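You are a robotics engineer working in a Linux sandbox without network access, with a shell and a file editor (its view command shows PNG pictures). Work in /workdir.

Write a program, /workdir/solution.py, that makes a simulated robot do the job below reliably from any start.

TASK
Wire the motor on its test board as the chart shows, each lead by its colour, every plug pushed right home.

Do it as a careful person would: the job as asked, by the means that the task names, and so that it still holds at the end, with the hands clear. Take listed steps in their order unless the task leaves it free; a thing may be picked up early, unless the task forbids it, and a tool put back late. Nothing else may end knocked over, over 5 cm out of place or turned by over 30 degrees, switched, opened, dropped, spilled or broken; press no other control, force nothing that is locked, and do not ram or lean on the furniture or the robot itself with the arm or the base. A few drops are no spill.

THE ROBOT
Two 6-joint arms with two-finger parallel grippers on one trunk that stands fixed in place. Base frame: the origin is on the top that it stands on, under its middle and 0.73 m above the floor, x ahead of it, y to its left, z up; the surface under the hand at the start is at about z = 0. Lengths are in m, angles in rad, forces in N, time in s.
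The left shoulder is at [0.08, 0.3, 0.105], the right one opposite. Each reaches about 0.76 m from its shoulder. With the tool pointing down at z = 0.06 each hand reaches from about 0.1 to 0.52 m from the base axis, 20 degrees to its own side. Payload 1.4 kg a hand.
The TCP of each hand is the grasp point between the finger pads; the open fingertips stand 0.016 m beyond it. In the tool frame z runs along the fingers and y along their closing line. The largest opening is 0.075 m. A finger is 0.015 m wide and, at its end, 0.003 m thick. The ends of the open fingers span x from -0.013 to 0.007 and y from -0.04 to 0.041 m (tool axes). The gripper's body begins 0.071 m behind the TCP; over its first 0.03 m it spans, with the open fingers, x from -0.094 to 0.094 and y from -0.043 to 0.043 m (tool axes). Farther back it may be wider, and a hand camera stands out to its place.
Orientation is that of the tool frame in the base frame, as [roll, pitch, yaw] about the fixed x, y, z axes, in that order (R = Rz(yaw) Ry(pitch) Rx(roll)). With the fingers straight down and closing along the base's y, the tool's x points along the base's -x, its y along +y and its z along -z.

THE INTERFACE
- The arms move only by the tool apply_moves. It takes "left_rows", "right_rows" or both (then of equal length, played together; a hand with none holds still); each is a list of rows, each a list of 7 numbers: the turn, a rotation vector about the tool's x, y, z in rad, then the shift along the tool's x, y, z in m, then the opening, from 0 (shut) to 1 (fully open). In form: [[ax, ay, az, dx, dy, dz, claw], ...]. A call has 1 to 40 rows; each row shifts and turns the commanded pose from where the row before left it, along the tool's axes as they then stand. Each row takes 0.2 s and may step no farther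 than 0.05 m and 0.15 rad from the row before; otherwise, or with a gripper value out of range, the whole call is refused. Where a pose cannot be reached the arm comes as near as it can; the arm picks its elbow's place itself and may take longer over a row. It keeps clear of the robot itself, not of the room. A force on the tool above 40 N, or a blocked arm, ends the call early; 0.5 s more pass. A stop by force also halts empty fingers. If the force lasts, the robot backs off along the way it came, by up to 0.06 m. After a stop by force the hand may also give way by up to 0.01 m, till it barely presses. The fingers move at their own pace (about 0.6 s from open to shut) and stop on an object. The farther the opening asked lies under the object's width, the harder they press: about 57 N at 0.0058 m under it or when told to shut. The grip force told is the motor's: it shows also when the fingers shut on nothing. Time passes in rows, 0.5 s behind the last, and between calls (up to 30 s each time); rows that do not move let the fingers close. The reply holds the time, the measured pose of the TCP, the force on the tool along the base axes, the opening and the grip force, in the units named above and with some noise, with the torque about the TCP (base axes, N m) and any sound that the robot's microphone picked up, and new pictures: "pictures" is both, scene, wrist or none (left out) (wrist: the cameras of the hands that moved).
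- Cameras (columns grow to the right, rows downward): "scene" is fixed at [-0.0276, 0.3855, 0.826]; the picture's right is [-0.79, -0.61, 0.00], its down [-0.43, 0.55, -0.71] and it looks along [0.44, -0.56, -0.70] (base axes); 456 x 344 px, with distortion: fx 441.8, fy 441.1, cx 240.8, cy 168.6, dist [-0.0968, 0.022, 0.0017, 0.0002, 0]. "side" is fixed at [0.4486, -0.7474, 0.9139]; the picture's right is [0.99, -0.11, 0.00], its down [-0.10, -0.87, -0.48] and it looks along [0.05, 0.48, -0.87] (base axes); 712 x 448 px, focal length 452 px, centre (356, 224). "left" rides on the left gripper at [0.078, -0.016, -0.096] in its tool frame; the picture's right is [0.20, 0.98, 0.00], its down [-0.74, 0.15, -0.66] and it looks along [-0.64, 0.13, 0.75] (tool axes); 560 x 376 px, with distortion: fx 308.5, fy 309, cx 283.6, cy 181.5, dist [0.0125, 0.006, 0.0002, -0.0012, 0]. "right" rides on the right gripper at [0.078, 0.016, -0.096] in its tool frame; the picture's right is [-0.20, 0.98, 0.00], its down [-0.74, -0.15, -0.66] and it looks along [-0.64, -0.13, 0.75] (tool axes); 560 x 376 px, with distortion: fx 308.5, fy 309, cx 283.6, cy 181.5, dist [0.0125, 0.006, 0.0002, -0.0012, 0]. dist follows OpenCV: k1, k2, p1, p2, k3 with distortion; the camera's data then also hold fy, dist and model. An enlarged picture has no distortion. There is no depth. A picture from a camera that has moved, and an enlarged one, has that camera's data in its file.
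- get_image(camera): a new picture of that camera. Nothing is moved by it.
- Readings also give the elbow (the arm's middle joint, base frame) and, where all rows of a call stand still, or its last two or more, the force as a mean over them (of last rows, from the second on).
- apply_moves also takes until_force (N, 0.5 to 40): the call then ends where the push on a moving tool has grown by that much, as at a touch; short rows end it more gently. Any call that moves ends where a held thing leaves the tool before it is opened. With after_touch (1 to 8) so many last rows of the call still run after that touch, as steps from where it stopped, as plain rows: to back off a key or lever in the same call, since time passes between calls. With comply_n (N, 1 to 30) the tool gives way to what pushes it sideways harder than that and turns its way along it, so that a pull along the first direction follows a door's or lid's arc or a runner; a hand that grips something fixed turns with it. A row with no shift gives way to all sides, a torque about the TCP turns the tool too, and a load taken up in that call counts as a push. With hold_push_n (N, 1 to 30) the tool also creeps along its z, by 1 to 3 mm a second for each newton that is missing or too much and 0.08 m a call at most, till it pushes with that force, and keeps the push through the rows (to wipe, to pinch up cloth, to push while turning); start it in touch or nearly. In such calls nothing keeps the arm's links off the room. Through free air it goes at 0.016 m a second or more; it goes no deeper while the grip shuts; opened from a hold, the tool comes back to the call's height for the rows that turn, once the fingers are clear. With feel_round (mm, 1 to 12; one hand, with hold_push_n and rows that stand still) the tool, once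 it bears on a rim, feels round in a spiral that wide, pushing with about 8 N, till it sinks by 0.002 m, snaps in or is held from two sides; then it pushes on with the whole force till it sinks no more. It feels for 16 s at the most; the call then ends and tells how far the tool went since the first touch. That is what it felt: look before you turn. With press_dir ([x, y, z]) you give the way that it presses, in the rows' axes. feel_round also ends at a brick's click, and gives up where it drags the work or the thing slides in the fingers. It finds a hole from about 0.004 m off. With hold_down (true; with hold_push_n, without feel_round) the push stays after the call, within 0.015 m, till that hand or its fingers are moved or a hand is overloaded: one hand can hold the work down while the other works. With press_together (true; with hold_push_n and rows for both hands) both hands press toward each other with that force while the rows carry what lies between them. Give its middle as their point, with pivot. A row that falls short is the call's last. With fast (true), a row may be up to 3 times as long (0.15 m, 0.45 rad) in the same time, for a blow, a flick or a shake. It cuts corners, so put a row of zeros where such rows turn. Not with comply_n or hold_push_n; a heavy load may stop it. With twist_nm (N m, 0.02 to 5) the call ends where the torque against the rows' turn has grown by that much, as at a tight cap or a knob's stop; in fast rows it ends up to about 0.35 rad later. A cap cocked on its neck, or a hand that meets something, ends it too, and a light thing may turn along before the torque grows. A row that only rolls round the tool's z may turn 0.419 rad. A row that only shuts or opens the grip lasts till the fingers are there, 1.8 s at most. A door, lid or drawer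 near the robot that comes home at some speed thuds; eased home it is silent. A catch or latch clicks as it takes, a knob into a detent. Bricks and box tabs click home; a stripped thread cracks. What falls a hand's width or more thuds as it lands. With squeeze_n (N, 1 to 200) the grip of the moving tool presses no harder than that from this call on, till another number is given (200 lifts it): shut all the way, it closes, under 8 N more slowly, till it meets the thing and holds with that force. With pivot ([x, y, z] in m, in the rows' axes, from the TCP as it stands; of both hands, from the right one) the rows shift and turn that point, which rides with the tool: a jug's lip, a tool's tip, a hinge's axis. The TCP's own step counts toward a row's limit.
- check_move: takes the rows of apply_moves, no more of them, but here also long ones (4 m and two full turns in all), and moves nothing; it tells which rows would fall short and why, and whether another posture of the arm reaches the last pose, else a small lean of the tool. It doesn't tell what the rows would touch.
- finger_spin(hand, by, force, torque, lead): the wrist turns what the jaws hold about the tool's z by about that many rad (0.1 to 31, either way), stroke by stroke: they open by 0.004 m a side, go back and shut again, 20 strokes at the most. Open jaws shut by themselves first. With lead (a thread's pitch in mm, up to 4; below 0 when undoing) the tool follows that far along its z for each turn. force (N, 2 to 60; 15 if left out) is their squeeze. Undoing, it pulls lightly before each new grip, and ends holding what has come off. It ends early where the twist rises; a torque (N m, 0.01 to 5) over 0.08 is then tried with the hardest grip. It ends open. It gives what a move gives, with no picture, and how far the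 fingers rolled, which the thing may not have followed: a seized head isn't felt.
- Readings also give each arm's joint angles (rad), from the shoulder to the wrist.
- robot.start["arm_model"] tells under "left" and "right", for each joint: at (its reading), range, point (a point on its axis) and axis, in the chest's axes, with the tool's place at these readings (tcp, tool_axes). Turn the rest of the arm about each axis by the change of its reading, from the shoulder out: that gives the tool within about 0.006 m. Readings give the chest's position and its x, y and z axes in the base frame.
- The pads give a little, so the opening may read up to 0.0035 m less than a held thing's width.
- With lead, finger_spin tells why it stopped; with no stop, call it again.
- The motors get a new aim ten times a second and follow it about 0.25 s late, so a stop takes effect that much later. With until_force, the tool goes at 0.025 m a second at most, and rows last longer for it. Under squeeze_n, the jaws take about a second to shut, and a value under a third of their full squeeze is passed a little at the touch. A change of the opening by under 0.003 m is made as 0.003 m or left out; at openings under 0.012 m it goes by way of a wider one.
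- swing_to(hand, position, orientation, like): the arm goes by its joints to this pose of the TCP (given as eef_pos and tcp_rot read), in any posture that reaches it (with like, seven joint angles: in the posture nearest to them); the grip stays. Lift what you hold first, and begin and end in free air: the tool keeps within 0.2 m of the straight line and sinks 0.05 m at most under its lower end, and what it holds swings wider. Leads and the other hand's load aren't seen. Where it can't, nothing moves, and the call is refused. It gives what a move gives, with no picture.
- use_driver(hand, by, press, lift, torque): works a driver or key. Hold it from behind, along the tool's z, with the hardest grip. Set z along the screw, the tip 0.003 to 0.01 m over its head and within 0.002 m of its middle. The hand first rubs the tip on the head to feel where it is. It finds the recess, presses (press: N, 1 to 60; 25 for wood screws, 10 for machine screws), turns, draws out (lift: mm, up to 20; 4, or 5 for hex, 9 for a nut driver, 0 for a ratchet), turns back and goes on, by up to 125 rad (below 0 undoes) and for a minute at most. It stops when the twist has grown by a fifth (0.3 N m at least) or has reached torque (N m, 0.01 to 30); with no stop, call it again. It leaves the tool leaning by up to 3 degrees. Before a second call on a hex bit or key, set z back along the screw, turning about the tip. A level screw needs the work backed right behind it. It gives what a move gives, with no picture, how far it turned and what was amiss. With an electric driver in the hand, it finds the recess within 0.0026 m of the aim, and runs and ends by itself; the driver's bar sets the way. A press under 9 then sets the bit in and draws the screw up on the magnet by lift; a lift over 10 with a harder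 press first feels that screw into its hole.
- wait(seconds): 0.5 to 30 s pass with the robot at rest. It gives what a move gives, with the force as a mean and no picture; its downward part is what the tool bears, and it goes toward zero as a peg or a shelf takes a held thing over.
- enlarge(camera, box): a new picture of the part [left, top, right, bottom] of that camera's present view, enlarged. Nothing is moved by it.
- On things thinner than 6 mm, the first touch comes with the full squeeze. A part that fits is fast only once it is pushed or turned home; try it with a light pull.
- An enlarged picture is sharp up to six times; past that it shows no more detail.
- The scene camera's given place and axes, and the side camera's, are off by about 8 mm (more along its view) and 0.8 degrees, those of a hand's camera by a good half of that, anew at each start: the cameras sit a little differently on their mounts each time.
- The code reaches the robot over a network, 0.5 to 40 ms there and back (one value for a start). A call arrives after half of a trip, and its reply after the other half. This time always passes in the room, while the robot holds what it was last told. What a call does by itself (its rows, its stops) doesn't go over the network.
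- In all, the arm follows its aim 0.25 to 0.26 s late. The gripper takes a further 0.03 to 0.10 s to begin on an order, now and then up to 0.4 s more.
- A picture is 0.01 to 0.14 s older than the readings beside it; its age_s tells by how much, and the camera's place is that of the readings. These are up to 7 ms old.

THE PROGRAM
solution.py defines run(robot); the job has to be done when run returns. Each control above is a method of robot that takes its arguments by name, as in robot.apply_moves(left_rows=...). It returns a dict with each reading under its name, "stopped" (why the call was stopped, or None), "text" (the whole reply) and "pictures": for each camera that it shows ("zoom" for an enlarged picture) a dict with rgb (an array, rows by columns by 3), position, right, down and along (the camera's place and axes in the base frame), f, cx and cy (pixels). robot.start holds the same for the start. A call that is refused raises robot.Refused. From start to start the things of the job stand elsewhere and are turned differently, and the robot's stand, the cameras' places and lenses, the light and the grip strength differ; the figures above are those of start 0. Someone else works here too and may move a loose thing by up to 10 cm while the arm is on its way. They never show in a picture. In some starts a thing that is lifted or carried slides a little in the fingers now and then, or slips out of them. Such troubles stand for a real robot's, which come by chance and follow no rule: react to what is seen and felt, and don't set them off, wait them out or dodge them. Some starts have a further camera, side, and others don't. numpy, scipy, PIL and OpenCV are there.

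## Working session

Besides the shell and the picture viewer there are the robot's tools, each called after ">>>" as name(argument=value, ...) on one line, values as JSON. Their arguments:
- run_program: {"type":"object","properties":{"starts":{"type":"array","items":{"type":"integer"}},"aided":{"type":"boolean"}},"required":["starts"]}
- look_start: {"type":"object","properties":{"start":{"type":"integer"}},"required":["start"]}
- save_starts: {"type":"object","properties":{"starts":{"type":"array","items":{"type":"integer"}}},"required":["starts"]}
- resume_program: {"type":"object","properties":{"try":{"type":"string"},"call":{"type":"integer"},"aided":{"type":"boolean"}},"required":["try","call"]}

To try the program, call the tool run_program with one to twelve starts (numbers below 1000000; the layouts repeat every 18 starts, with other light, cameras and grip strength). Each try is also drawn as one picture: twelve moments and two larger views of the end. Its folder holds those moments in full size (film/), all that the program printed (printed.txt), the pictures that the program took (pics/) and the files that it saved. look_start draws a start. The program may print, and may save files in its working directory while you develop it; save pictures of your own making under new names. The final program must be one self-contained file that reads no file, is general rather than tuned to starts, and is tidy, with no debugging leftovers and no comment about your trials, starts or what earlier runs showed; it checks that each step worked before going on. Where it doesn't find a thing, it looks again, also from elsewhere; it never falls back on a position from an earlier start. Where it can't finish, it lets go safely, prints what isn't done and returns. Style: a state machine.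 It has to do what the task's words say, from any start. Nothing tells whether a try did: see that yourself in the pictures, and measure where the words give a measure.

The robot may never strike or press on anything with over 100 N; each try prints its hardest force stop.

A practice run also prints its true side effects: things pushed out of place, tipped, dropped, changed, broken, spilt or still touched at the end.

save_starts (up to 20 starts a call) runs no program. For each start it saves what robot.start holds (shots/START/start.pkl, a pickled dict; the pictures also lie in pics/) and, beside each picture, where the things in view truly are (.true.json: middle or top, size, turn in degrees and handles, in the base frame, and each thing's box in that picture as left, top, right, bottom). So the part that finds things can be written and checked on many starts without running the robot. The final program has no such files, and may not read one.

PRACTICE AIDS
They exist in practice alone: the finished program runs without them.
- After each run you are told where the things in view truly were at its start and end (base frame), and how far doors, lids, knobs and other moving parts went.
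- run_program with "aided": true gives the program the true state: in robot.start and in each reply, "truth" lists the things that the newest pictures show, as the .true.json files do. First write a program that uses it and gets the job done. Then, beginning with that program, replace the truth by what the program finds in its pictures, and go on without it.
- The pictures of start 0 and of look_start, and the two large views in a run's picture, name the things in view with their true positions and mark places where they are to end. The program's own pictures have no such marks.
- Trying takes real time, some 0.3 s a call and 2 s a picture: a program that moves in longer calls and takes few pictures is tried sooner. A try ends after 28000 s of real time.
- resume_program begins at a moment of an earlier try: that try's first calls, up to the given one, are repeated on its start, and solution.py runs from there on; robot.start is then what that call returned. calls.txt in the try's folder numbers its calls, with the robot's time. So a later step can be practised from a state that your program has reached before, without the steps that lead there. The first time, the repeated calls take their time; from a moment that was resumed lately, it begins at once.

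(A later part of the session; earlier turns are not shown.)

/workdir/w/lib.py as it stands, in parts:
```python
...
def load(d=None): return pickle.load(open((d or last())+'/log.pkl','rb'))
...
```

View /workdir/runs/042_start1/film.png

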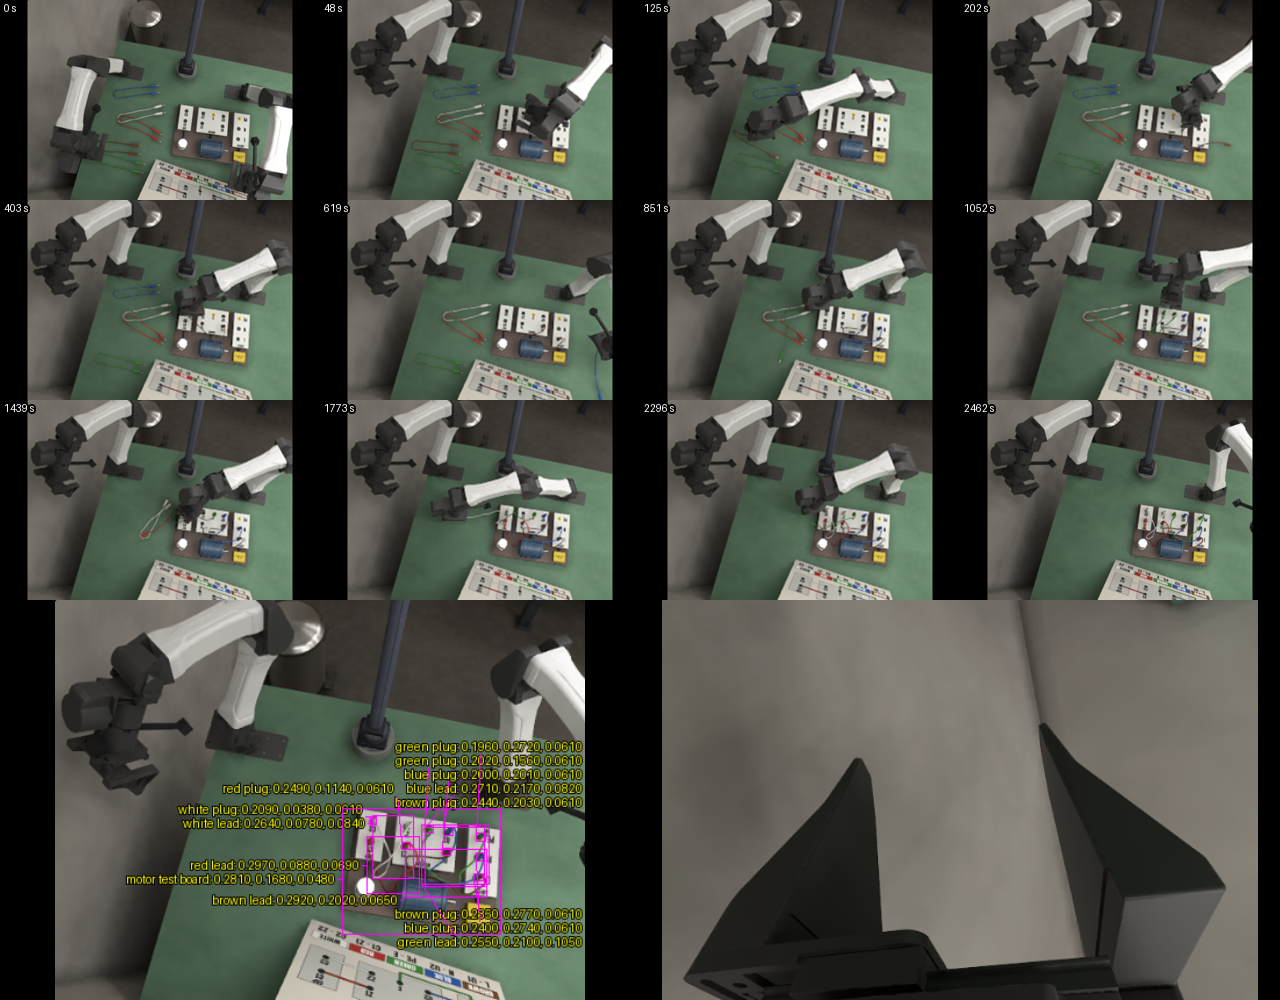

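```bash
cd /workdir; cat w/dev.py | head -80; awk '/call 10[0-9][0-9]$/,/call 1260$/' runs/042_start1/log.txt | cut -c1-220 | head -150
```

```text
# ======================= DEV ONLY
import pickle,time,traceback,re
STOP=7;LIMIT=2500;CALLS=[];AIMS=[]
np.set_printoptions(precision=3,suppress=True,linewidth=190)
LOG=open('log.txt','w');REC=[];LAST=[None];TROUBLES=[];FILM=[0]
def P(*a): print(*a,file=LOG,flush=True)
def save(): pickle.dump(REC,open('log.pkl','wb'));pickle.dump((CALLS,AIMS),open('calls.pkl','wb'))
_send=Arm.send
def _send2(self,*a,**k):
    r=_send(self,*a,**k);self.aim is None or AIMS.append((self.robot.calls,self.aim.copy(),self.read.copy(),self.spring.copy(),self.lag.copy()));return r
Arm.send=_send2
def slim(v):
    d=dict(v.__dict__);d['mask']=np.isnan(v.rgb[...,0]);d['whole']=v.whole.astype('u1');del d['rgb'];return d
_look=Arm.look
def _look2(self,*a,**k):
    LAST[0]=_look(self,*a,**k);return LAST[0]
Arm.look=_look2
def keep(tag,job,**k):
    a=job.arm;REC.append(dict(tag=tag,v=slim(LAST[0]),mount=a.mount,T=a.T,span=a.span,B=job.B,C=job.C,colour=getattr(job,'colour',None),socket=getattr(job,'socket',None),seated=dict(job.seated),hand=a.hand,**k))
def film(job,half=.48):
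    r=job.robot;cam='side' if 'side' in r.start['pictures'] and job.worker.hand=='right' else 'scene'
    v=View(r.start['pictures'][cam]);pt=ap(job.B,[0,0,.05]);u,w=v.pixels(pt);h=min(v.f[0]*half/np.linalg.norm(pt-v.T[:3,3]),v.size[0]/2);H=h*2/3
    u=np.clip(u,h,v.size[0]-h);w=np.clip(w,H,v.size[1]-H)
    im=np.asarray(r.enlarge(camera=cam,box=[int(u-h),int(w-H),int(u+h),int(w+H)])['pictures']['zoom']['rgb']).astype('u1')
    import sys
    REC.append(dict(tag='film',im=im,text=f"{FILM[0]} {sys._getframe(1).f_code.co_name} {getattr(job,'socket','')}"));FILM[0]+=1
class Counted:
    def __init__(s,r): s.r=r;s.calls=0;s.start=r.start;s.Refused=r.Refused
    def __getattr__(s,n):
        f=getattr(s.r,n)
        def g(**k):
            s.calls+=1;r=f(**k)
            if n not in('get_image','enlarge','check_move'):
                odd=[l for l in r['text'].split('\n') if l.split(':')[0] not in r]
                CALLS.append((s.calls,n,{a:(len(b) if 'rows' in a else b) for a,b in k.items()},odd,{a:b for a,b in r.items() if a not in('text','pictures')}))
            return r
        return g
_run=run
def run(robot):
    try:_run(Counted(robot))
    except Exception:P(traceback.format_exc())
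    finally:P('cpu',time.process_time());save()
press green Z2 call 1006
  press 15:12.3/9.1 18:13.5/13.8 21:18.1/14.0* 24:19.1/15.6 [ 4.7 -1.9 19.1 -0.9 -1.3  0. ]
release green Z2 call 1016
  board [-0.317 -0.285  1.402] [-0.266  0.443 -0.073] 6 8 0 8 8 8 3 8 10 6
  out Z2 -0.0 0.66
choose green Z2 call 1024
move_over green Z2 call 1024
  hold ('Z2', 'PE') left 9 2.43
  board [0.517 0.635 0.418] [-0.031  0.46   0.099] 0 0 0 8 0 7 10 7 0 10
  out Z2 0.8 0.59
  regripped 0.0106 [-0.   0.7 -0.4  0.1 -0.2  0.3]
  pull 6 [ 0.6  1.5 15.3  0.2 -0.1  0.4]
  pull 9 [ 0.5  1.4 14.9  0.2 -0.1  0.3]
  pull 12 [ 0.5  1.5 14.9  0.2 -0.1  0.3]
  pull 15 [ 0.3  1.6 14.6  0.3 -0.   0.2]
  pull 18 [ 0.2  1.8 14.4  0.3 -0.   0.2]
  pull 21 [-0.1  1.6 13.   0.5  0.2  0.2]
  pull 24 [-8.8 14.  -6.   4.   2.7  0.2]
hover green PE call 1059
  plugging left 0.8 50
TROUBLE the plug is gone from the fingers
drop green PE call 1064
choose green PE call 1067
locate green PE call 1067
  located [-1.472 -0.271 -0.755] 0.0 8 6 0 0 0 0 0 0 0 0
  located [-1.577 -0.337 -0.673] 0.0 8 6 0 0 0 0 0 0 0 0
  located [-1.619 -0.318 -0.759] 0.0 8 6 0 0 0 0 0 0 0 0
choose green PE call 1070
seek green PE call 1070
TROUBLE no loose green plug is seen
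choose green PE call 1090
seek green PE call 1090
TROUBLE no loose green plug is seen
unplug green PE call 1110
  hold ('E',) left 29 1.12
  board [-0.408 -0.501  0.981] [-0.289  0.322 -0.11 ] 7 8 10 8 6 6 10 10 10 0
  out E -0.2 0.74
  regripped 0.0106 [-1.1 -0.5  0.9 -0.3 -0.1 -0.1]
  pull 6 [-1.3 -0.2 17.5  0.1  0.2 -0. ]
  pull 9 [-1.5  0.  17.3  0.1  0.3 -0. ]
  pull 12 [-1.8 -0.4 16.8  0.1  0.4 -0.1]
  pull 15 [-2.4 -0.1 15.6  0.4  0.6 -0.2]
  pull 18 [-2.8  0.  14.6  0.5  0.7 -0.1]
  pull 21 [-2.   0.8 12.8  0.6  0.8  0.2]
  pull 24 [-33.7  21.2 -20.2   6.    9.   -1.1]
hoist green E call 1144
  spot [ 0.28 -0.12  0.  ]
hover green E call 1168
  plugging left 1.11 50
  held [15.23   0.313 41.171] [30.794  0.031] 0.98
aim green E call 1174
  board [0.621 0.495 1.373] [-0.248  0.289  0.205] 8 8 10 8 8 10 6 10 6 4
  aimed 0.7 [-0.5  0.3 -3.  -0.3 -0.  -0.4]
enter green E call 1181
  entry [1.1 0.7 3. ] [2.5 0.9 6.1] N [ 3.3  0.9 11.2 -0.3 -0.5  0.7]
press green E call 1187
  press 15:11.9/8.1 18:12.6/10.5 21:13.3/13.5 24:15.7/15.7 27:20.0/16.2* 30:21.1/20.1 [ 6.4 -1.8 21.1 -1.1 -1.3  0.9]
release green E call 1201
  board [-0.183 -0.646  1.164] [-0.298  0.329 -0.035] 8 8 10 8 8 8 8 10 8 2
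  out E -0.2 0.78
choose green E call 1209
seek green PE call 1209
plan green PE call 1237
TROUBLE the green plug is out of reach
choose green PE call 1238
seek green PE call 1238
plan green PE call 1250
TROUBLE the green plug is out of reach
choose green PE call 1251
seek red C1 call 1251
plan red C1 call 1254
  plan left [0.217 0.037 0.006] 149 1.7 1 [ 0.  0. -5.] 2
approach red C1 call 1254
  lying True [ 1.926 -1.696 -0.   ] 2 1.73 fit [ 1.076 -0.461 -6.376] [-0.45   1.001] 0.74
pick red C1 call 1258
  lying True [1.624 3.452 6.376] 1 1.72 fit [-0.268 -2.505 -7.208] [-0.344  0.634] 0.72
  gap 0.02238105598064007 [0.451 0.42  0.409]
  grip 0.0106 [-2.71   4.653  9.256] 86
rear red C1 call 1279
  site [ 0.156 -0.012  0.028] 180 [66.    19.877]
  wall [-2.4  1.9]
  arc 3.3:55+19/26 2.7:47+20/28 2.4:37+20/30 1.9:29+17/32 1.7:20+17/32 1.5:11+17/33
  held [14.65   0.235 43.866] [34.33  -0.074] 1.01
hoist red C1 call 1308
  spot [0.32 0.06 0.  ]
hover red C1 call 1334
  plugging left 0.93 20
  held [14.834  0.411 43.787] [34.795  0.063] 1.04
  joint [14.74   0.334 43.89 ] [34.703 -0.018] 1.03
aim red C1 call 1340
  board [-0.587  1.515 -0.466] [0.366 0.327 0.165] 0 0 0 0 0 0 6 0 8 0
  aimed 0.7 [ 0.2  0.5 -2.   0.1 -0.5 -0.4]
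enter red C1 call 1359
  entry [-0.6  2.2 -0.6] [-1.5  0.7  0.6] [0.1 1.9 0.6] [-0.9 -0.5  3.7] [ 0.6 -0.5 11.4] N [ 0.6 -0.5 11.4 -0.9 -0.5 -0.7]
press red C1 call 1370
  press 15:13.9/10.9 18:15.6/15.6 21:18.3/16.3 24:21.5/18.3 27:24.5/18.9* 30:25.5/22.0 [ 4.7 -5.6 25.5 -2.3 -1.8 -0.6]
release red C1 call 1384
  board [-0.351  1.262  0.096] [0.196 0.28  0.121] 0 0 0 0 0 0 6 0 4 0
  out C1 -0.1 0.71
choose red C1 call 1392
seek red Z1 call 1392
plan red Z1 call 1395
  plan left [0.288 0.04  0.006] 33 1.59 -1 [ 0.  0. 10.] 46
approach red Z1 call 1395
  lying True [-2.522 -1.525  0.   ] 0 1.64 fit [ 3.949 -5.093 -6.973] [ 1.518 -1.948] 0.78
pick red Z1 call 1399
  lying True [-5.913  7.326  6.973] -2 1.61 fit [ 5.796 -6.79  -8.332] [ 1.737 -2.028] 0.76
  gap 0.018000000000000002 [ 2.396 -3.838 -2.224]
  grip 0.0102 [-7.019 -1.992 12.643] -79
rear red Z1 call 1417
lay red Z1 call 1417
  laid [0.21  0.    0.006] 10
choose red Z1 call 1425
seek red Z1 call 1425
plan red Z1 call 1428
  plan left [0.23  0.04  0.006] -9 1.64 -1 [0. 0. 0.] 38
approach red Z1 call 1428
  lying True [3.552 5.661 0.   ] 0 1.67 fit [ 0.422 -4.261 -7.928] [ 0.528 -0.171] 0.85
pick red Z1 call 1432
  lying True [-2.533  4.008  7.928] -2 1.6 fit [ 0.283 -4.528 -8.514] [ 1.244 -0.503] 0.82
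  gap 0.018000000000000002 [ 1.067 -0.345 -1.214]
  grip 0.0106 [-3.663  3.141 11.248] -94
rear red Z1 call 1451
lay red Z1 call 1451
  laid [ 0.24  -0.     0.006] 0
choose red Z1 call 1459
seek red Z1 call 1459
plan red Z1 call 1465
  plan left [0.251 0.049 0.006] -17 1.65 -1 [ 0.  5. -5.] 42
approach red Z1 call 1465
  lying True [-1.602  0.431  0.   ] 0 1.65 fit [ 0.203 -5.01  -8.187] [ 1.112 -0.431] 0.83
pick red Z1 call 1469
  lying True [-0.999  4.879  8.187] -1 1.57 fit [ 0.405 -5.373 -8.961] [ 1.076 -0.443] 0.8
  gap 0.018000000000000002 [ 2.295 -1.973 -1.649]
  grip 0.0106 [-4.51   2.676 11.448] -95
rear red Z1 call 1489
lay red Z1 call 1489
  laid [ 0.24  -0.     0.006] 0
choose red Z1 call 1497
seek red Z1 call 1497
plan red Z1 call 1500
  plan left [0.257 0.046 0.006] -19 1.69 1 [-12.   0.  -5.] 20
approach red Z1 call 1500
  lying True [ 1.101 -1.088  0.   ] 0 1.75 fit [ 0.19   1.77  -6.554] [0.926 0.72 ] 0.77
pick red Z1 call 1504
  lying True [-0.168 -1.865  6.554] -1 1.73 fit [-0.453  1.395 -6.827] [1.138 1.724] 0.72
  gap 0.03428318530717959 [ 2.013 -3.364 -0.038]
  grip 0.0106 [-2.325  3.164  9.241] 88
rear red Z1 call 1518
  site [ 0.156 -0.089  0.028] -154 [66.    21.902]
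```

```bash
cd /workdir; cat s/e_arm.py
```

```text
# ----------------------------------------------------------------- the arm
class Trouble(Exception):
    """A step did not work out."""


BASE_RADIUS, BASE_TOP = .06, .17
FULL_GAP, FINGERTIP = .075, np.array([.0055, .0018, .016])
MASSES = np.array([1.1, .7, .45, .37, .9])
SAG = np.array([0, .0035, .002, .007, .02, 0])
FRICTION = np.array([[-.004, -.018, -.014, -.011, -.013, -.011], [.005, .012, .01, .013, .013, .013]])
JERKINESS = np.array([.0012, .004, .003, .0025, .002, .002])
SUBSETS = np.array([[k >> j & 1 for j in range(6)] for k in range(1, 64)], bool)


def weight_torques(q):
    T, P, axes = chain(np.zeros(3), q)
    centres = np.array([(P[1] + P[2]) / 2, .3 * P[2] + .7 * P[3], (P[3] + P[4]) / 2, P[4], ap(T, [-.04, 0, -.11])])
    borne = np.triu(np.ones((6, 5)), -1) * MASSES * 9.8
    levers = borne @ centres - borne.sum(1)[:, None] * P
    return axes[:, 1] * levers[:, 0] - axes[:, 0] * levers[:, 1]


class Arm:
    """One arm. Its q and T are the true ones as far as calibration knows them; `read` and `aim` are the motors'."""

    def __init__(self, robot, hand):
        self.robot, self.hand = robot, hand
        self.base = np.array([.06, .3 if hand == 'left' else -.3, 0.])
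        self.offset, self.sag, self.lag, self.spring = np.zeros(6), SAG, FRICTION.copy(), np.zeros(6)
        self.note(robot.start)
        self.lens = View(robot.start['pictures'][hand])
        self.given_mount = inv(self.read_pose) @ self.lens.T
        self.mount, self.aim, self.gap, self.load = self.given_mount, None, self.span, np.zeros((0, 4))

    def note(self, reply):
        self.reply = reply
        self.read_pose = frame(Rot.from_euler('xyz', reply[self.hand + '_tcp_rot']).as_matrix(), reply[self.hand + '_eef_pos'])
        self.read = solve(self.base, self.read_pose)[0]
        self.span, self.squeeze = reply[self.hand + '_finger_gap'], reply[self.hand + '_gripper_force']

    def error(self, q):
        return self.offset + self.sag * weight_torques(q)

    @property
    def q(self):
        return self.read + self.error(self.read + self.offset)

    @property
    def T(self):
        return self.pose(self.q)

    def pose(self, q):
        return chain(self.base, q)[0]

    def reach(self, T, margin=.04):
        """Joint angles for a tool pose, or None."""
        q = solve(self.base, T)[0]
        motors = q - self.error(q) if q[2] > ELBOW_STRAIGHT else q + 9
        return q if min((motors - Q_LOW).min(), (Q_HIGH - motors).min()) > margin else None

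    def lean(self, T, point=np.zeros(3)):
        """Joint angles that bring a point of the tool where T has it, leaning outward as little as need be."""
        at = ap(T, point)
        for tilt in rad(np.arange(0, 110, 3)):
            R = rotv(heading(bearing(at - self.base) - np.pi / 2) * tilt) @ T[:3, :3]
            q = self.reach(frame(R, at - R @ point))
            if q is not None:
                return q
        return None

    @property
    def eye(self):
        return ap(self.T, self.mount[:3, 3])

    def look(self, at=None, width=.09):
        """A picture of the hand's camera, enlarged round the point `at` of the tool if one is given."""
        if at is None:
            view = View(self.robot.get_image(camera=self.hand)['pictures'][self.hand])
        else:
            P = ap(inv(self.mount), at)
            if not self.lens.holds(self.lens.project(P), -20):
                raise Trouble('what is to be looked at is out of sight')
            half = self.lens.size / self.lens.size[0] * self.lens.f[0] * width / P[2] / 2
            half *= min(1, (self.lens.size / half).min() / 2)
            middle = np.clip(self.lens.project(P), half, self.lens.size - half)
            view = View(self.robot.enlarge(camera=self.hand, box=np.r_[middle - half, middle + half].astype(int).tolist())['pictures']['zoom'])
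        view.T = self.T @ self.mount
        balls = np.r_[fingers(self.span), PALM[:6]]
        balls[:, :3] = ap(inv(self.mount), balls[:, :3])
        view.hide([balls[:-6:2], balls[1:-6:2], balls[-6:]])
        return view

    # ---- motion
    def anchor(self):
        """Make the commanded pose the one that the arm has now."""
        self.aim, self.spring = self.read.copy(), np.zeros(6)
        place, turn = self.read_pose[:3, 3], Rot.from_matrix(self.read_pose[:3, :3]).as_euler('xyz')
        with suppress(self.robot.Refused):
            self.note(self.robot.swing_to(hand=self.hand, position=place.tolist(), orientation=turn.tolist()))

    def send(self, aims, pace=1., rest=2, **options):
        """Command the motors through these joint angles."""
        if self.aim is None:
            self.anchor()
        rows, claw = [], float(np.clip(self.gap / FULL_GAP, 0, 1))
        for aim in np.clip(np.reshape(aims, (-1, 6)), Q_LOW + .002, Q_HIGH - .002):
            count = 1
            while True:
                poses = [self.pose(q) for q in np.linspace(self.aim, aim, count + 1)]
                steps = np.array([[*logr(d[:3, :3]), *d[:3, 3], claw] for d in (inv(a) @ b for a, b in zip(poses, poses[1:]))])
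                excess = max(np.linalg.norm(steps[:, :3], axis=1).max() / .12, np.linalg.norm(steps[:, 3:6], axis=1).max() / .035) / pace
                if excess <= 1:
                    break
                count = max(count + 1, int(count * excess))
            rows, self.aim = rows + steps.tolist(), aim
        rows += [[0.] * 6 + [claw]] * rest
        heard, astray = '', False
        for i in range(0, len(rows), 40):
            call = {self.hand + '_rows': rows[i:i + 40]}
            try:
                astray |= len(aims) > 0 and 'fall short' in self.robot.check_move(**call)['text']
                if astray: P('  why', self.robot.check_move(**call)['text'][:200])  #D
                self.note(self.robot.apply_moves(**call, **options))
            except self.robot.Refused as why:
                self.aim = None
                raise Trouble(f'a move was refused: {why}')
            heard += self.reply['text']
            if self.reply['stopped']:
                self.aim = None
                raise Trouble(f'a move was stopped: {self.reply["stopped"]}')
        if astray:
            P('  ASTRAY', self.robot.calls)  #D
            self.aim = None
        return heard

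    def bend(self, q, point, force):
        """How far the motors' aim must lie ahead for a point of the tool to push with a force."""
        T, places, axes = chain(self.base, q)
        return np.cross(axes, ap(T, point) - places) @ force / STIFFNESS

    def follow(self, way, push=None, point=np.zeros(3), **options):
        """Go through joint angles, with each motor's aim ahead by as much as its friction holds it back.

        `push` gives for each of them a force that the arm's springs are to put on `point` of the tool."""
        if self.aim is None:
            self.anchor()
        start = at = self.read
        aims, lead, sense = [], self.aim - at - self.spring, np.zeros(6)
        lead = np.clip(lead, self.lag[0] - .015, self.lag[1] + .015)
        for q, force in zip(way, np.broadcast_to(np.zeros(3) if push is None else push, (len(way), 3))):
            step = q - self.error(q) - at
            sense = np.where(np.abs(step) > .001, np.sign(step), sense)
            ahead = np.where(sense > 0, self.lag[1], np.where(sense < 0, self.lag[0], lead))
            ahead = np.where((np.abs(step) < .015) & (sense * lead > sense * ahead), lead, ahead)
            aims += [at + ahead + self.spring] * bool(np.abs(ahead - lead).max() > .01)
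            self.spring = self.bend(q, point, force)
            at, lead = at + step, ahead
            aims.append(at + lead + self.spring)
        heard = self.send(aims, **options)
        if push is None and self.aim is not None:
            behind = self.aim - self.read
            if (behind < FRICTION[0] - .02).any() or (behind > FRICTION[1] + .02).any():
                self.aim = None
            else:
                behind = np.clip(behind, FRICTION - .012, FRICTION + .012)
                self.lag += .3 * (behind - self.lag) * [sense < 0, sense > 0] * (np.abs(self.read - start) > .01)
        return heard

    def miss(self, T, point, lever):
        now = self.T
        return np.r_[ap(T, point) - ap(now, point), lever * logr(T[:3, :3] @ now[:3, :3].T)]

    def settle(self, T, point, within=.001, lever=.04, upright=1., tries=8):
        """Bring a point of the tool where T has it, by those joints that can be trusted with the step."""
        weights = np.array([1, 1, upright, 1, 1, 1])
        for _ in range(tries):
            miss = weights * self.miss(T, point, lever)
            if np.linalg.norm(miss) < within:
                break
            now, places, axes = chain(self.base, self.q)
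            J = weights[:, None] * np.r_[np.cross(axes, ap(now, point) - places).T, lever * axes.T]
            steps = np.linalg.pinv(J * SUBSETS[:, None], 1e-3) @ miss
            risk = ((steps @ J.T - miss) ** 2).sum(1) + SUBSETS @ (JERKINESS ** 2 * (J ** 2).sum(0))
            self.follow([self.q + steps[risk.argmin()]], rest=1)
        return np.linalg.norm(weights * self.miss(T, point, lever))

    def line(self, T, point=np.zeros(3), step=.015):
        """Joint angles along the straight way of a point of the tool to the pose T, as far as it is in reach."""
        now = self.T
        a, b, turn = ap(now, point), ap(T, point), logr(T[:3, :3] @ now[:3, :3].T)
        way = []
        for t in np.linspace(0, 1, 2 + int(np.linalg.norm(b - a) / step + np.linalg.norm(turn) / .2))[1:]:
            R = rotv(t * turn) @ now[:3, :3]
            way.append(self.lean(frame(R, a + t * (b - a) - R @ point), point))
        return [q for q in way if q is not None]

    def grip(self, gap, force=200):
        self.gap = gap
        self.send([], rest=5, squeeze_n=force)

    # ---- keeping clear
    def balls(self, q, gap, laden=True):
        """Balls that stand for fingers, load, hand and links, and how many of them ride with the tool."""
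        T, P, axes = chain(self.base, q)
        tool = np.r_[fingers(gap), self.load[:None if laden else 0], PALM, [(.087, self.mount[1, 3], -.106, .018)]]
        elbow = P[2] + rotv(axes[2] * (q[1] + q[2])) @ UP * FORE[1]
        links = np.r_[[P[4] + .07 * axes[4], P[4], P[3]], np.linspace(P[3], elbow, 5)[1:], np.linspace(P[2], P[1], 4)[:2]]
        return np.r_[np.c_[ap(T, tool[:, :3]), tool[:, 3]], np.c_[links, np.full(len(links), .042)]], len(tool)

    def own_room(self, balls):
        """The least clearance of some balls from the arm's own base."""
        P = balls[:, :3] - self.base
        return (np.hypot(np.maximum(np.hypot(P[:, 0], P[:, 1]) - BASE_RADIUS, 0), np.maximum(P[:, 2] - BASE_TOP, 0)) - balls[:, 3]).min()

    def room(self, q, solids, gap=None, floor=0., laden=True):
        """The least clearance of the arm from the solids, the table and its own base. Fingertips may come down to `floor`."""
        balls, count = self.balls(q, max(self.gap, self.span) if gap is None else gap, laden)
        above = balls[:, 2] - np.where(np.arange(len(balls)) < 8, floor, 0)
        return min((np.minimum(distances(solids, balls[:, :3]), above) - balls[:, 3]).min(), self.own_room(balls[:count]))

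    def route(self, goal, solids, margin=.015, floor=.01, leash=None):
        """A short way to the joint angles `goal` that keeps clear of the solids and within the `leash` (a place and a length)."""
        ends = [self.q, goal]
        least = [self.room(q, solids, floor=floor) - .003 for q in ends]
        spots = [self.pose(q)[:3, 3] for q in ends]
        slack = leash and max(leash[1], *np.linalg.norm(spots - leash[0], axis=1) + .015)

        def clear(a, b, widening):
            for t in np.random.default_rng(0).permutation(np.linspace(0, 1, 3 + int(np.abs(b - a).max() / .035))):
                q = a + t * (b - a)
                at = self.pose(q)[:3, 3]
                need = min(margin, *(room + widening * np.linalg.norm(at - spot) for room, spot in zip(least, spots)))
                if self.room(q, solids, floor=floor) < need or leash and np.linalg.norm(at - leash[0]) > slack:
                    return False
            return True

        def length(way):
            marks = np.array([ap(self.pose(q), [(0, 0, 0), (.08, 0, -.1), (-.04, 0, -.2)]) for q in way])
            return np.linalg.norm(np.diff(marks, axis=0), axis=2).sum()

        def exits(q, widening):
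            T = self.pose(q)
            home = unit((self.base - T[:3, 3]) * [1, 1, 0])
            stops = [self.lean(shifted(T, d * way)) for d in (.03, .07, .12, .18) for way in (UP, -T[:3, 2], UP + home)]
            stops += [self.lean(shifted(T, .1 * way + .05 * UP)) for way in (np.cross(UP, home), np.cross(home, UP), -home)]
            return [[]] + [[stop] for stop in stops if stop is not None and clear(q, stop, widening)]

        folded = [[[(ends[0][0] + goal[0]) / 2, -.4, .35, 1.1, 0, (ends[0][5] + goal[5]) / 2]],
                  [[ends[0][0], -.4, .35, 1.1, 0, ends[0][5]], [goal[0], -.4, .35, 1.1, 0, goal[5]]]]
        for widening in (.15, .02, 0):
            if clear(*ends, widening):
                return [goal]
            first, last = (exits(q, widening) for q in ends)
            for way in sorted((np.array([ends[0], *a, *middle, *b, goal]) for a in first for b in last for middle in [[]] + folded), key=length):
                if all(clear(a, b, widening) for a, b in zip(way, way[1:])):
                    return list(way[1:])
        raise Trouble('no clear way')
```

```bash
cd /workdir; cat s/h_plans.py s/d_room.py; sed -n 1,45p s/c_board.py
```

```text
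# ------------------------------------------------------------------- plans
GRIP_BACK, LEAD_REACH = .038, .3
OPEN_TO_LOOK, OPEN_TO_PASS = .045, .028
WORK_ANGLE, STEEPEST_GRIP, UPRIGHT_ANGLE, WALL_HEIGHT = rad(29), rad(50), rad(12), .028
CAMERA_STALK = np.array([(.087, 0, -.106), (.06, 0, -.11)])


def held_plug(angle, ahead=GRIP_BACK):
    axis = np.array([np.sin(angle), 0, np.cos(angle)])
    return Plug(GRIP_POINT + ahead * axis, axis)


def plug_balls(plug):
    return np.c_[plug.at(np.array([.003, .023, .033, .043])), [.003, .007, .007, .007]]


def plug_solid(plug):
    middle = plug.at(MIDDLE)
    return solid(flat(*middle[:2], bearing(plug.axis)), (-.02, .028, 0, 0), middle[2] + .004, rounding=.005)


def camera_pose(arm, target, side, tilt, distance):
    """The tool's pose that has `target` in the picture a little above the fingertips."""
    R = attitude(side, tilt)
    return frame(R, target - R @ (distance * unit([-.4, 0, .92]) + arm.mount[:3, 3]))


def in_sight(eye, target, solids):
    return distances(solids, target + np.linspace(.04, .9, 40)[:, None] * (eye - target)).min() > 0


def vantage(arm, target, solids, screens, used, distance, best_tilt):
    """Joint angles from which the hand's camera sees `target`, away from the eyes already `used`; None if there are none."""
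    options = []
    for turn in np.arange(-1.8, 1.9, .3):
        for tilt in np.arange(-.5, 1., .1):
            for far in distance * np.array([.75, 1, 1.3, 1.7]):
                T = camera_pose(arm, target, bearing(arm.base - target) + turn, tilt, far)
                eye = ap(T, arm.mount[:3, 3])
                apart = min([np.linalg.norm(eye - other) for other in used] + [.15])
                options.append((abs(tilt - best_tilt) + .15 * abs(turn) + 4 * abs(far - distance) - 8 * apart, T, eye))
    for _, T, eye in sorted(options, key=lambda option: option[0]):
        q = arm.reach(T, .06)
        if q is not None and T[2, 3] > .09 and arm.room(q, solids, OPEN_TO_LOOK) > .025 and in_sight(eye, target, screens):
            return q
    return None


class Grasp:
    """A way to take a lying plug: its pin toward the camera (+1) or away (-1), and the tool's skew, roll and tilt."""

    def __init__(self, way, skew, roll, tilt):
        self.way, self.skew, self.roll, self.tilt = way, rad(skew), rad(roll), rad(tilt)
        self.square = abs(roll) <= 15 and abs(skew) <= 12 and abs(tilt) <= 35
        self.cost = 1.5 * abs(roll) + .7 * abs(tilt + 5) + 1.2 * abs(skew) + 35 * (way < 0) + 15 * (tilt > 15) + 70 * (not self.square)
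        self.gap = OPEN_TO_PASS + .03 * abs(self.skew)

    def pose(self, plug):
        along = bearing(plug.axis) + self.skew
        R = rotv(heading(along) * self.roll) @ attitude(along + np.pi * (self.way < 0), self.tilt)
        return frame(R, plug.at(GRIP_BACK) - R @ GRIP_POINT)


GRASPS = sorted((Grasp(way, skew, roll, tilt) for way in (1, -1) for skew in range(-36, 37, 12) for roll in range(-40, 41, 5)
                 for tilt in range(-35, 46, 5)), key=lambda grasp: grasp.cost)


def plan_grasp(arm, plug, solids, failed=()):
    """The best way for this arm to take a lying plug, unlike the tool poses that have `failed`, and its cost; or None."""
    least, enough = (-.003, 0) if plug.at(GRIP_BACK)[2] > .02 else (.002, .009)
    best = (None, np.inf)
    for grasp in GRASPS:
        if grasp.cost >= best[1]:
            break
        T = grasp.pose(plug)
        q = arm.reach(T, .05)
        if q is not None and arm.reach(shifted(T, -.03 * T[:3, 2])) is not None:
            room = arm.room(q, solids, grasp.gap, -.02)
            alike = sum(np.linalg.norm(D[:3, 3]) < .02 and np.linalg.norm(logr(D[:3, :3])) < rad(20) for D in (inv(T) @ F for F in failed))
            if room > least:
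                best = min(best, (grasp, grasp.cost + 12000 * max(enough - room, 0) + 30 * alike), key=lambda option: option[1])
    return best


class Rearing:
    """Turning a held plug about its tip, which rests at `spot` on a wall that lies ahead along `toward`.

    The plug's lean from the vertical goes from `lean` to UPRIGHT_ANGLE, the tool's tilt from `tilt` to `last_tilt`."""

    def __init__(self, spot, toward, held, steepest):
        self.spot, self.toward, self.last_tilt = spot, toward, WORK_ANGLE - UPRIGHT_ANGLE
        self.length = (held.tip - GRIP_POINT) @ held.axis - PIN_RADIUS
        self.lean = min(grip_angle(held) - self.last_tilt, steepest)
        self.tilt = grip_angle(held) - self.lean

    def pose(self, lean, tilt):
        """The hand rises a little faster than the arc, so that the tip slides up the wall and does not jam."""
        R, rise = attitude(bearing(self.toward), tilt), .006 * (self.lean - lean)
        return frame(R, self.spot + rise * UP + self.length * (UP * np.cos(lean) - self.toward * np.sin(lean)) - R @ GRIP_POINT)

    def poses(self):
        return [self.pose(lean, self.tilt) for lean in (self.lean, min(self.lean, rad(35)))] + [self.pose(UPRIGHT_ANGLE, self.last_tilt)]


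def hook_risk(T, cables):
    """How near the hand's camera comes to the cables, whose loops would catch on its stalk; 0 if it stays well away."""
    return max(1 - distances(cables, ap(T, CAMERA_STALK)).min() / .07, 0) ** 2


def plan_rearing(arm, held, B, solids, cables, anchor):
    """The best place on the outer wall of a block for rearing the held plug, in reach of the lead's `anchor` if it has one; or None."""
    sites = [(x, y, turn) for x, turn, block in ((BLOCKS[0][0], 0, BLOCKS[0]), (BLOCKS[2][1], np.pi, BLOCKS[2]))
             for y in np.arange(block[2] + .016, block[3] - .015, .011)]
    sites += [(x, block[2], np.pi / 2) for block in BLOCKS for x in np.arange(block[0] + .016, block[1] - .015, .012)]
    options, here = [], arm.T[:3, 3]
    for x, y, turn in sites:
        spot = ap(B, [x, y, WALL_HEIGHT] - PIN_RADIUS * heading(turn))
        if anchor is not None and np.linalg.norm(spot - anchor) > LEAD_REACH - .05:
            continue
        zones = cables if anchor is None else np.r_[cables, [post(np.eye(4), anchor + .06 * unit(spot - anchor), .008, .16)]]
        for skew, steepest in product(rad([0, -13, 13, -26, 26]), rad([66, 72])):
            rearing = Rearing(spot, B[:3, :3] @ heading(turn + skew), held, steepest)
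            poses = rearing.poses()
            cost = .25 * np.linalg.norm(spot - here) + .6 * skew ** 2 + .3 * steepest + max(hook_risk(T, zones) for T in poses)
            cost += 1.5 * max(ap(inv(B) @ poses[-1], CAMERA_STALK[0])[1], -.085) + 3 * max(.24 - np.linalg.norm((poses[0][:3, 3] - arm.base)[:2]), 0)
            options.append((cost, rearing))
    best = (np.inf, None)
    for cost, rearing in sorted(options, key=lambda option: option[0]):
        if cost > best[0]:
            break
        way = [arm.reach(T, .06) for T in rearing.poses()]
        if all(q is not None for q in way):
            room = min(arm.room(q, solids, laden=False) for q in way)
            if room > .001:
                best = min(best, (cost + 8 * max(.008 - room, 0), rearing), key=lambda option: option[0])
    return best[1]


def plugging_pose(held, hole, up, side):
    """The tool's pose that has the held plug along `up` with its tip at `hole`, and the camera toward the bearing `side`."""
    R = attitude(side, grip_angle(held))
    R = rotv(np.cross(R @ held.axis, -up)) @ R
    return frame(R, hole - R @ held.tip)


def plan_plugging(arm, held, hole, solids, cables):
    """The cost of putting the held plug into a socket, endless if it is held too much askew for that, and the camera's bearing."""
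    best = (np.inf, None)
    for turn in rad(np.arange(-100, 101, 10)):
        side = bearing(arm.base - hole) + turn
        poses = [plugging_pose(held, hole + height * UP, UP, side) for height in (.02, -PIN_LENGTH)]
        way = [arm.reach(T, .07) for T in poses]
        if all(q is not None for q in way):
            bend = arm.bend(way[1], held.tip, -28 * UP)
            balls, count = arm.balls(way[1] + bend, 0)
            room = min(arm.room(way[1], solids, OPEN_TO_PASS, laden=False), arm.own_room(balls[:count]))
            cost = .7 * abs(turn) + 100 * max(.015 - room, 0) + 2 * np.linalg.norm(bend[3:]) + 4 * hook_risk(poses[1], cables)
            if room > .001 and cost < best[0] and (Q_LOW < way[1] + bend).all() and (way[1] + bend < Q_HIGH).all():
                best = (cost, side)
    return best


# ---------------------------------------------------------------- the room
CHART_SIZE, CHART_LEAN = (.42, .3), rad(30)
CHART_FACE = twist([0, 0, .005, np.pi / 2 - CHART_LEAN, 0, 0])
FINGER = np.array([(.002, .002, .012, .004), (-.004, .004, -.002, .008), (-.003, .008, -.022, .011), (-.024, .006, -.025, .008),
                   (-.008, .014, -.05, .015), (-.034, .008, -.035, .009), (-.045, .01, -.045, .012), (-.075, .012, -.06, .015)])
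PALM = np.array([(x, y, -.088, .02) for x in (-.075, -.045, -.01) for y in (-.025, .025)] +
                [(-.044, 0, -.125, .035), (-.044, 0, -.17, .035), (.035, 0, -.125, .012), (.06, 0, -.11, .014)])


def solid(T, box, top, bottom=0., rounding=0.):
    """An upright box in the frame T, with its sides swollen by `rounding`."""
    low, high = np.array([box[0], box[2], bottom]), np.array([box[1], box[3], top])
    return np.r_[inv(T @ frame(p=(low + high) / 2))[:3].ravel(), (high - low) / 2, rounding]


def post(T, at, radius, top):
    return solid(T, (at[0], at[0], at[1], at[1]), top, rounding=radius)


def cube(at, half):
    return solid(frame(p=at), (-half, half, -half, half), half, -half)


def board_solids(B):
    return [solid(B, PLATE, .018), solid(B, MAINS, .047), solid(B, (-.048, .06, .03, .11), .097), solid(B, (-.072, -.04, .065, .075), .062),
            post(B, (.125, .067), .017, .087)] + [solid(B, block, TOP) for block in BLOCKS]


def chart_solids(C):
    half = CHART_SIZE[0] / 2
    return [solid(C @ CHART_FACE, (-half, half, 0, CHART_SIZE[1]), 0, -.01), solid(C, (-half, half, 0, .195), .008),
            solid(C, (-half + .03, half - .03, .08, .195), .14)]


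def distances(solids, P):
    """From each point to the nearest solid."""
    M = solids[:, :12].reshape(-1, 3, 4)
    d = np.maximum(np.abs(M[:, :, :3] @ P.T + M[:, :, 3:]) - solids[:, 12:15, None], 0)
    return np.hypot(np.maximum(np.hypot(d[:, 0], d[:, 1]) - solids[:, 15:], 0), d[:, 2]).min(0, initial=np.inf)


def cast(eye, rays, solids):
    """Where rays that point downward meet the solids or the table."""
    P = eye + 0 * rays
    for _ in range(50):
        P = P + rays * np.minimum(distances(solids, P), P[:, 2] / -rays[:, 2])[:, None]
    return P


def fingers(gap):
    """Balls (place and radius) that stand for the two fingers, tip first."""
    one = FINGER + [0, gap / 2, 0, 0]
    return np.stack([one, one * [1, -1, 1, 1]], 1).reshape(-1, 4)


# --------------------------------------------------------------- the board
# Its own axes: x from the supply block to the capacitor's block, y from the sockets to the motor.
TOP, DISC = .05, .008
SOCKETS = dict(L=(-.1090, .0097), N=(-.1090, -.0354), PE=(-.1090, -.0805), U1=(-.0377, -.0354), U2=(-.0377, -.0805),
               E=(.0069, -.0805), Z1=(.0516, -.0354), Z2=(.0516, -.0805), C1=(.1258, -.0354), C2=(.1258, -.0805))
BLOCKS = [(-.1561, -.0863, -.1054, .0449), (-.0608, .0742, -.1054, .0047), (.0977, .1544, -.1054, .0047)]
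PLATE, MAINS = (-.165, .165, -.115, .115), (-.146, -.097, .062, .102)
HOLES = np.array([(x, y, TOP) for x, y in SOCKETS.values()])


def inside(P, box, margin=0.):
    return (P[..., 0] > box[0] - margin) & (P[..., 0] < box[1] + margin) & (P[..., 1] > box[2] - margin) & (P[..., 1] < box[3] + margin)


def search_board(view, step=.004):
    """The board's rough pose from its white blocks, yellow box and dark plate, and how well they match."""
    G = grid(-.15, .95, -.8, .8, step, TOP)
    top = view.sample(view.pixels(G), cv2.GaussianBlur(view.rgb, (0, 0), .7))
    bright = np.nan_to_num(top).min(-1)
    maps = [(likeness(top, 'white') * ramp(bright, 70, 130)).astype(np.float32), likeness(top, 'yellow'), likeness(top, 'wood')]
    T = grid(-.22, .2201, -.22, .2201, step, 0)
    best = (0, None)
    for yaw in rad(np.arange(0, 360, 4)):
        P = T @ rotv(UP * yaw)
        blocks = sum(inside(P, b) for b in BLOCKS) > 0
        rim = ~blocks & (sum(inside(P, b, .03) for b in BLOCKS) > 0)
        box, plate = inside(P, MAINS), inside(P, PLATE) & ~blocks
        masks = blocks / blocks.sum() - rim / rim.sum(), .4 * box / box.sum(), .6 * plate / plate.sum() - .6 * blocks / blocks.sum()
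        score = sum(cv2.filter2D(m, -1, k.astype(np.float32), borderType=cv2.BORDER_CONSTANT) for m, k in zip(maps, masks))
        i = np.unravel_index(score.argmax(), score.shape)
        if score[i] > best[0]:
            best = (score[i], flat(*G[i][:2], yaw))
    return best


def find_discs(view, CB, step=.0015):
    """Socket discs (dark in blue on a white block) near the board as expected, in the board's plane."""
    G = grid(-.24, .24, -.2, .12, step, TOP)
    top = view.sample(view.project(ap(CB, G)))
    blue = np.nan_to_num(top[..., 2])
    K = grid(-.012, .0121, -.012, .0121, step, 0)
    r, angle = np.hypot(K[..., 0], K[..., 1]), np.arctan2(K[..., 1], K[..., 0])
```

```bash
cd /workdir; cat w/f.py | head -40; cd w; python3 - <<'E'
import pickle
R=pickle.load(open('../runs/042_start1/log.pkl','rb'))
print([r['text'] for r in R if r['tag']=='film'])
E
```

```text
# f.py run tag(s) cols scale [first [count]]
exec(open('/workdir/w/lib.py').read())
a=sys.argv;d=last() if a[1]=='-' else glob.glob(f'/workdir/runs/{a[1]}*')[0];R=[r for r in load(d) if r['tag'] in a[2].split(',')]
sel=list(enumerate(R))
if len(a)>5:
    sel=[sel[int(i)] for i in a[5].split(',') if i] if ',' in a[5] else sel[int(a[5]):][:int(a[6]) if len(a)>6 else 99]
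ims=[]
for n,r in sel:
    if 'im' in r:ims.append(label(np.ascontiguousarray(r['im'][...,::-1]),r['text']));continue
    v=fat(r['v']);im=bgr(v.whole)
    for c,ps in r.get('loose',{}).items():
        for tip,ax,sc in ps:
            uv=v.pixels(np.array([tip,tip-.055*ax]));dots(im,uv[0],(0,255,255),2);dots(im,uv[1],(255,0,255),2);cv2.putText(im,f'{c[:2]}{sc:.1f}',tuple(uv[1].astype(int)),0,.45,(0,255,255),1)
    if 'held' in r:
        p=Plug(*r['held']).moved(inv(r['mount']));dots(im,v.project(plug_points(p.tip,p.axis,plug_edges()[0])),(0,255,255))
    if 'fit' in r:
        p=Plug(*r['fit']).moved(inv(v.T));dots(im,v.project(plug_points(p.tip,p.axis,plug_edges()[0])),(0,255,255))
    if r.get('CB') is not None:dots(im,v.project(ap(r['CB'],EDGE)),(255,0,255))
    ims.append(label(im,f"{n} {r['tag']} {r['socket']}"))
print(d,len(R));show(ims,int(a[3]),float(a[4]))
['0 pick U1', '1 hoist U1', '2 hoist U1', '3 release U1', '4 pick L', '5 run L', '6 lay L', '7 pick L', '8 run L', '9 lay L', '10 pick L', '11 release L', '12 pick U2', '13 hoist U2', '14 hoist U2', '15 release U2', '16 pick N', '17 lay N', '18 pick N', '19 release N', '20 pick E', '21 hoist E', '22 hoist E', '23 release E', '24 pick PE', '25 lay PE', '26 pick PE', '27 release Z2', '28 regrip Z2', '29 run PE', '30 run PE', '31 run PE', '32 regrip E', '33 hoist E', '34 hoist E', '35 release E', '36 run PE', '37 run PE', '38 pick C1', '39 hoist C1', '40 hoist C1', '41 release C1', '42 pick Z1', '43 lay Z1', '44 pick Z1', '45 lay Z1', '46 pick Z1', '47 lay Z1', '48 pick Z1', '49 release Z1', '50 pick C2', '51 hoist C2', '52 hoist C2', '53 release C2', '54 pick Z2', '55 lay Z2', '56 pick Z2', '57 release Z2', '58 run PE', '59 run PE', '60 run PE', '61 regrip E', '62 hoist E', '63 hoist E', '64 release E', '65 pick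 PE', '66 lay PE', '67 pick PE', '68 run PE', '69 lay PE', '70 pick PE', '71 run PE', '72 lay PE', '73 pick PE', '74 run PE', '75 lay PE', '76 pick PE', '77 run PE', '78 lay PE', '79 pick PE', '80 release PE', '81 regrip Z2', '82 release Z2', '83 finish None']
```

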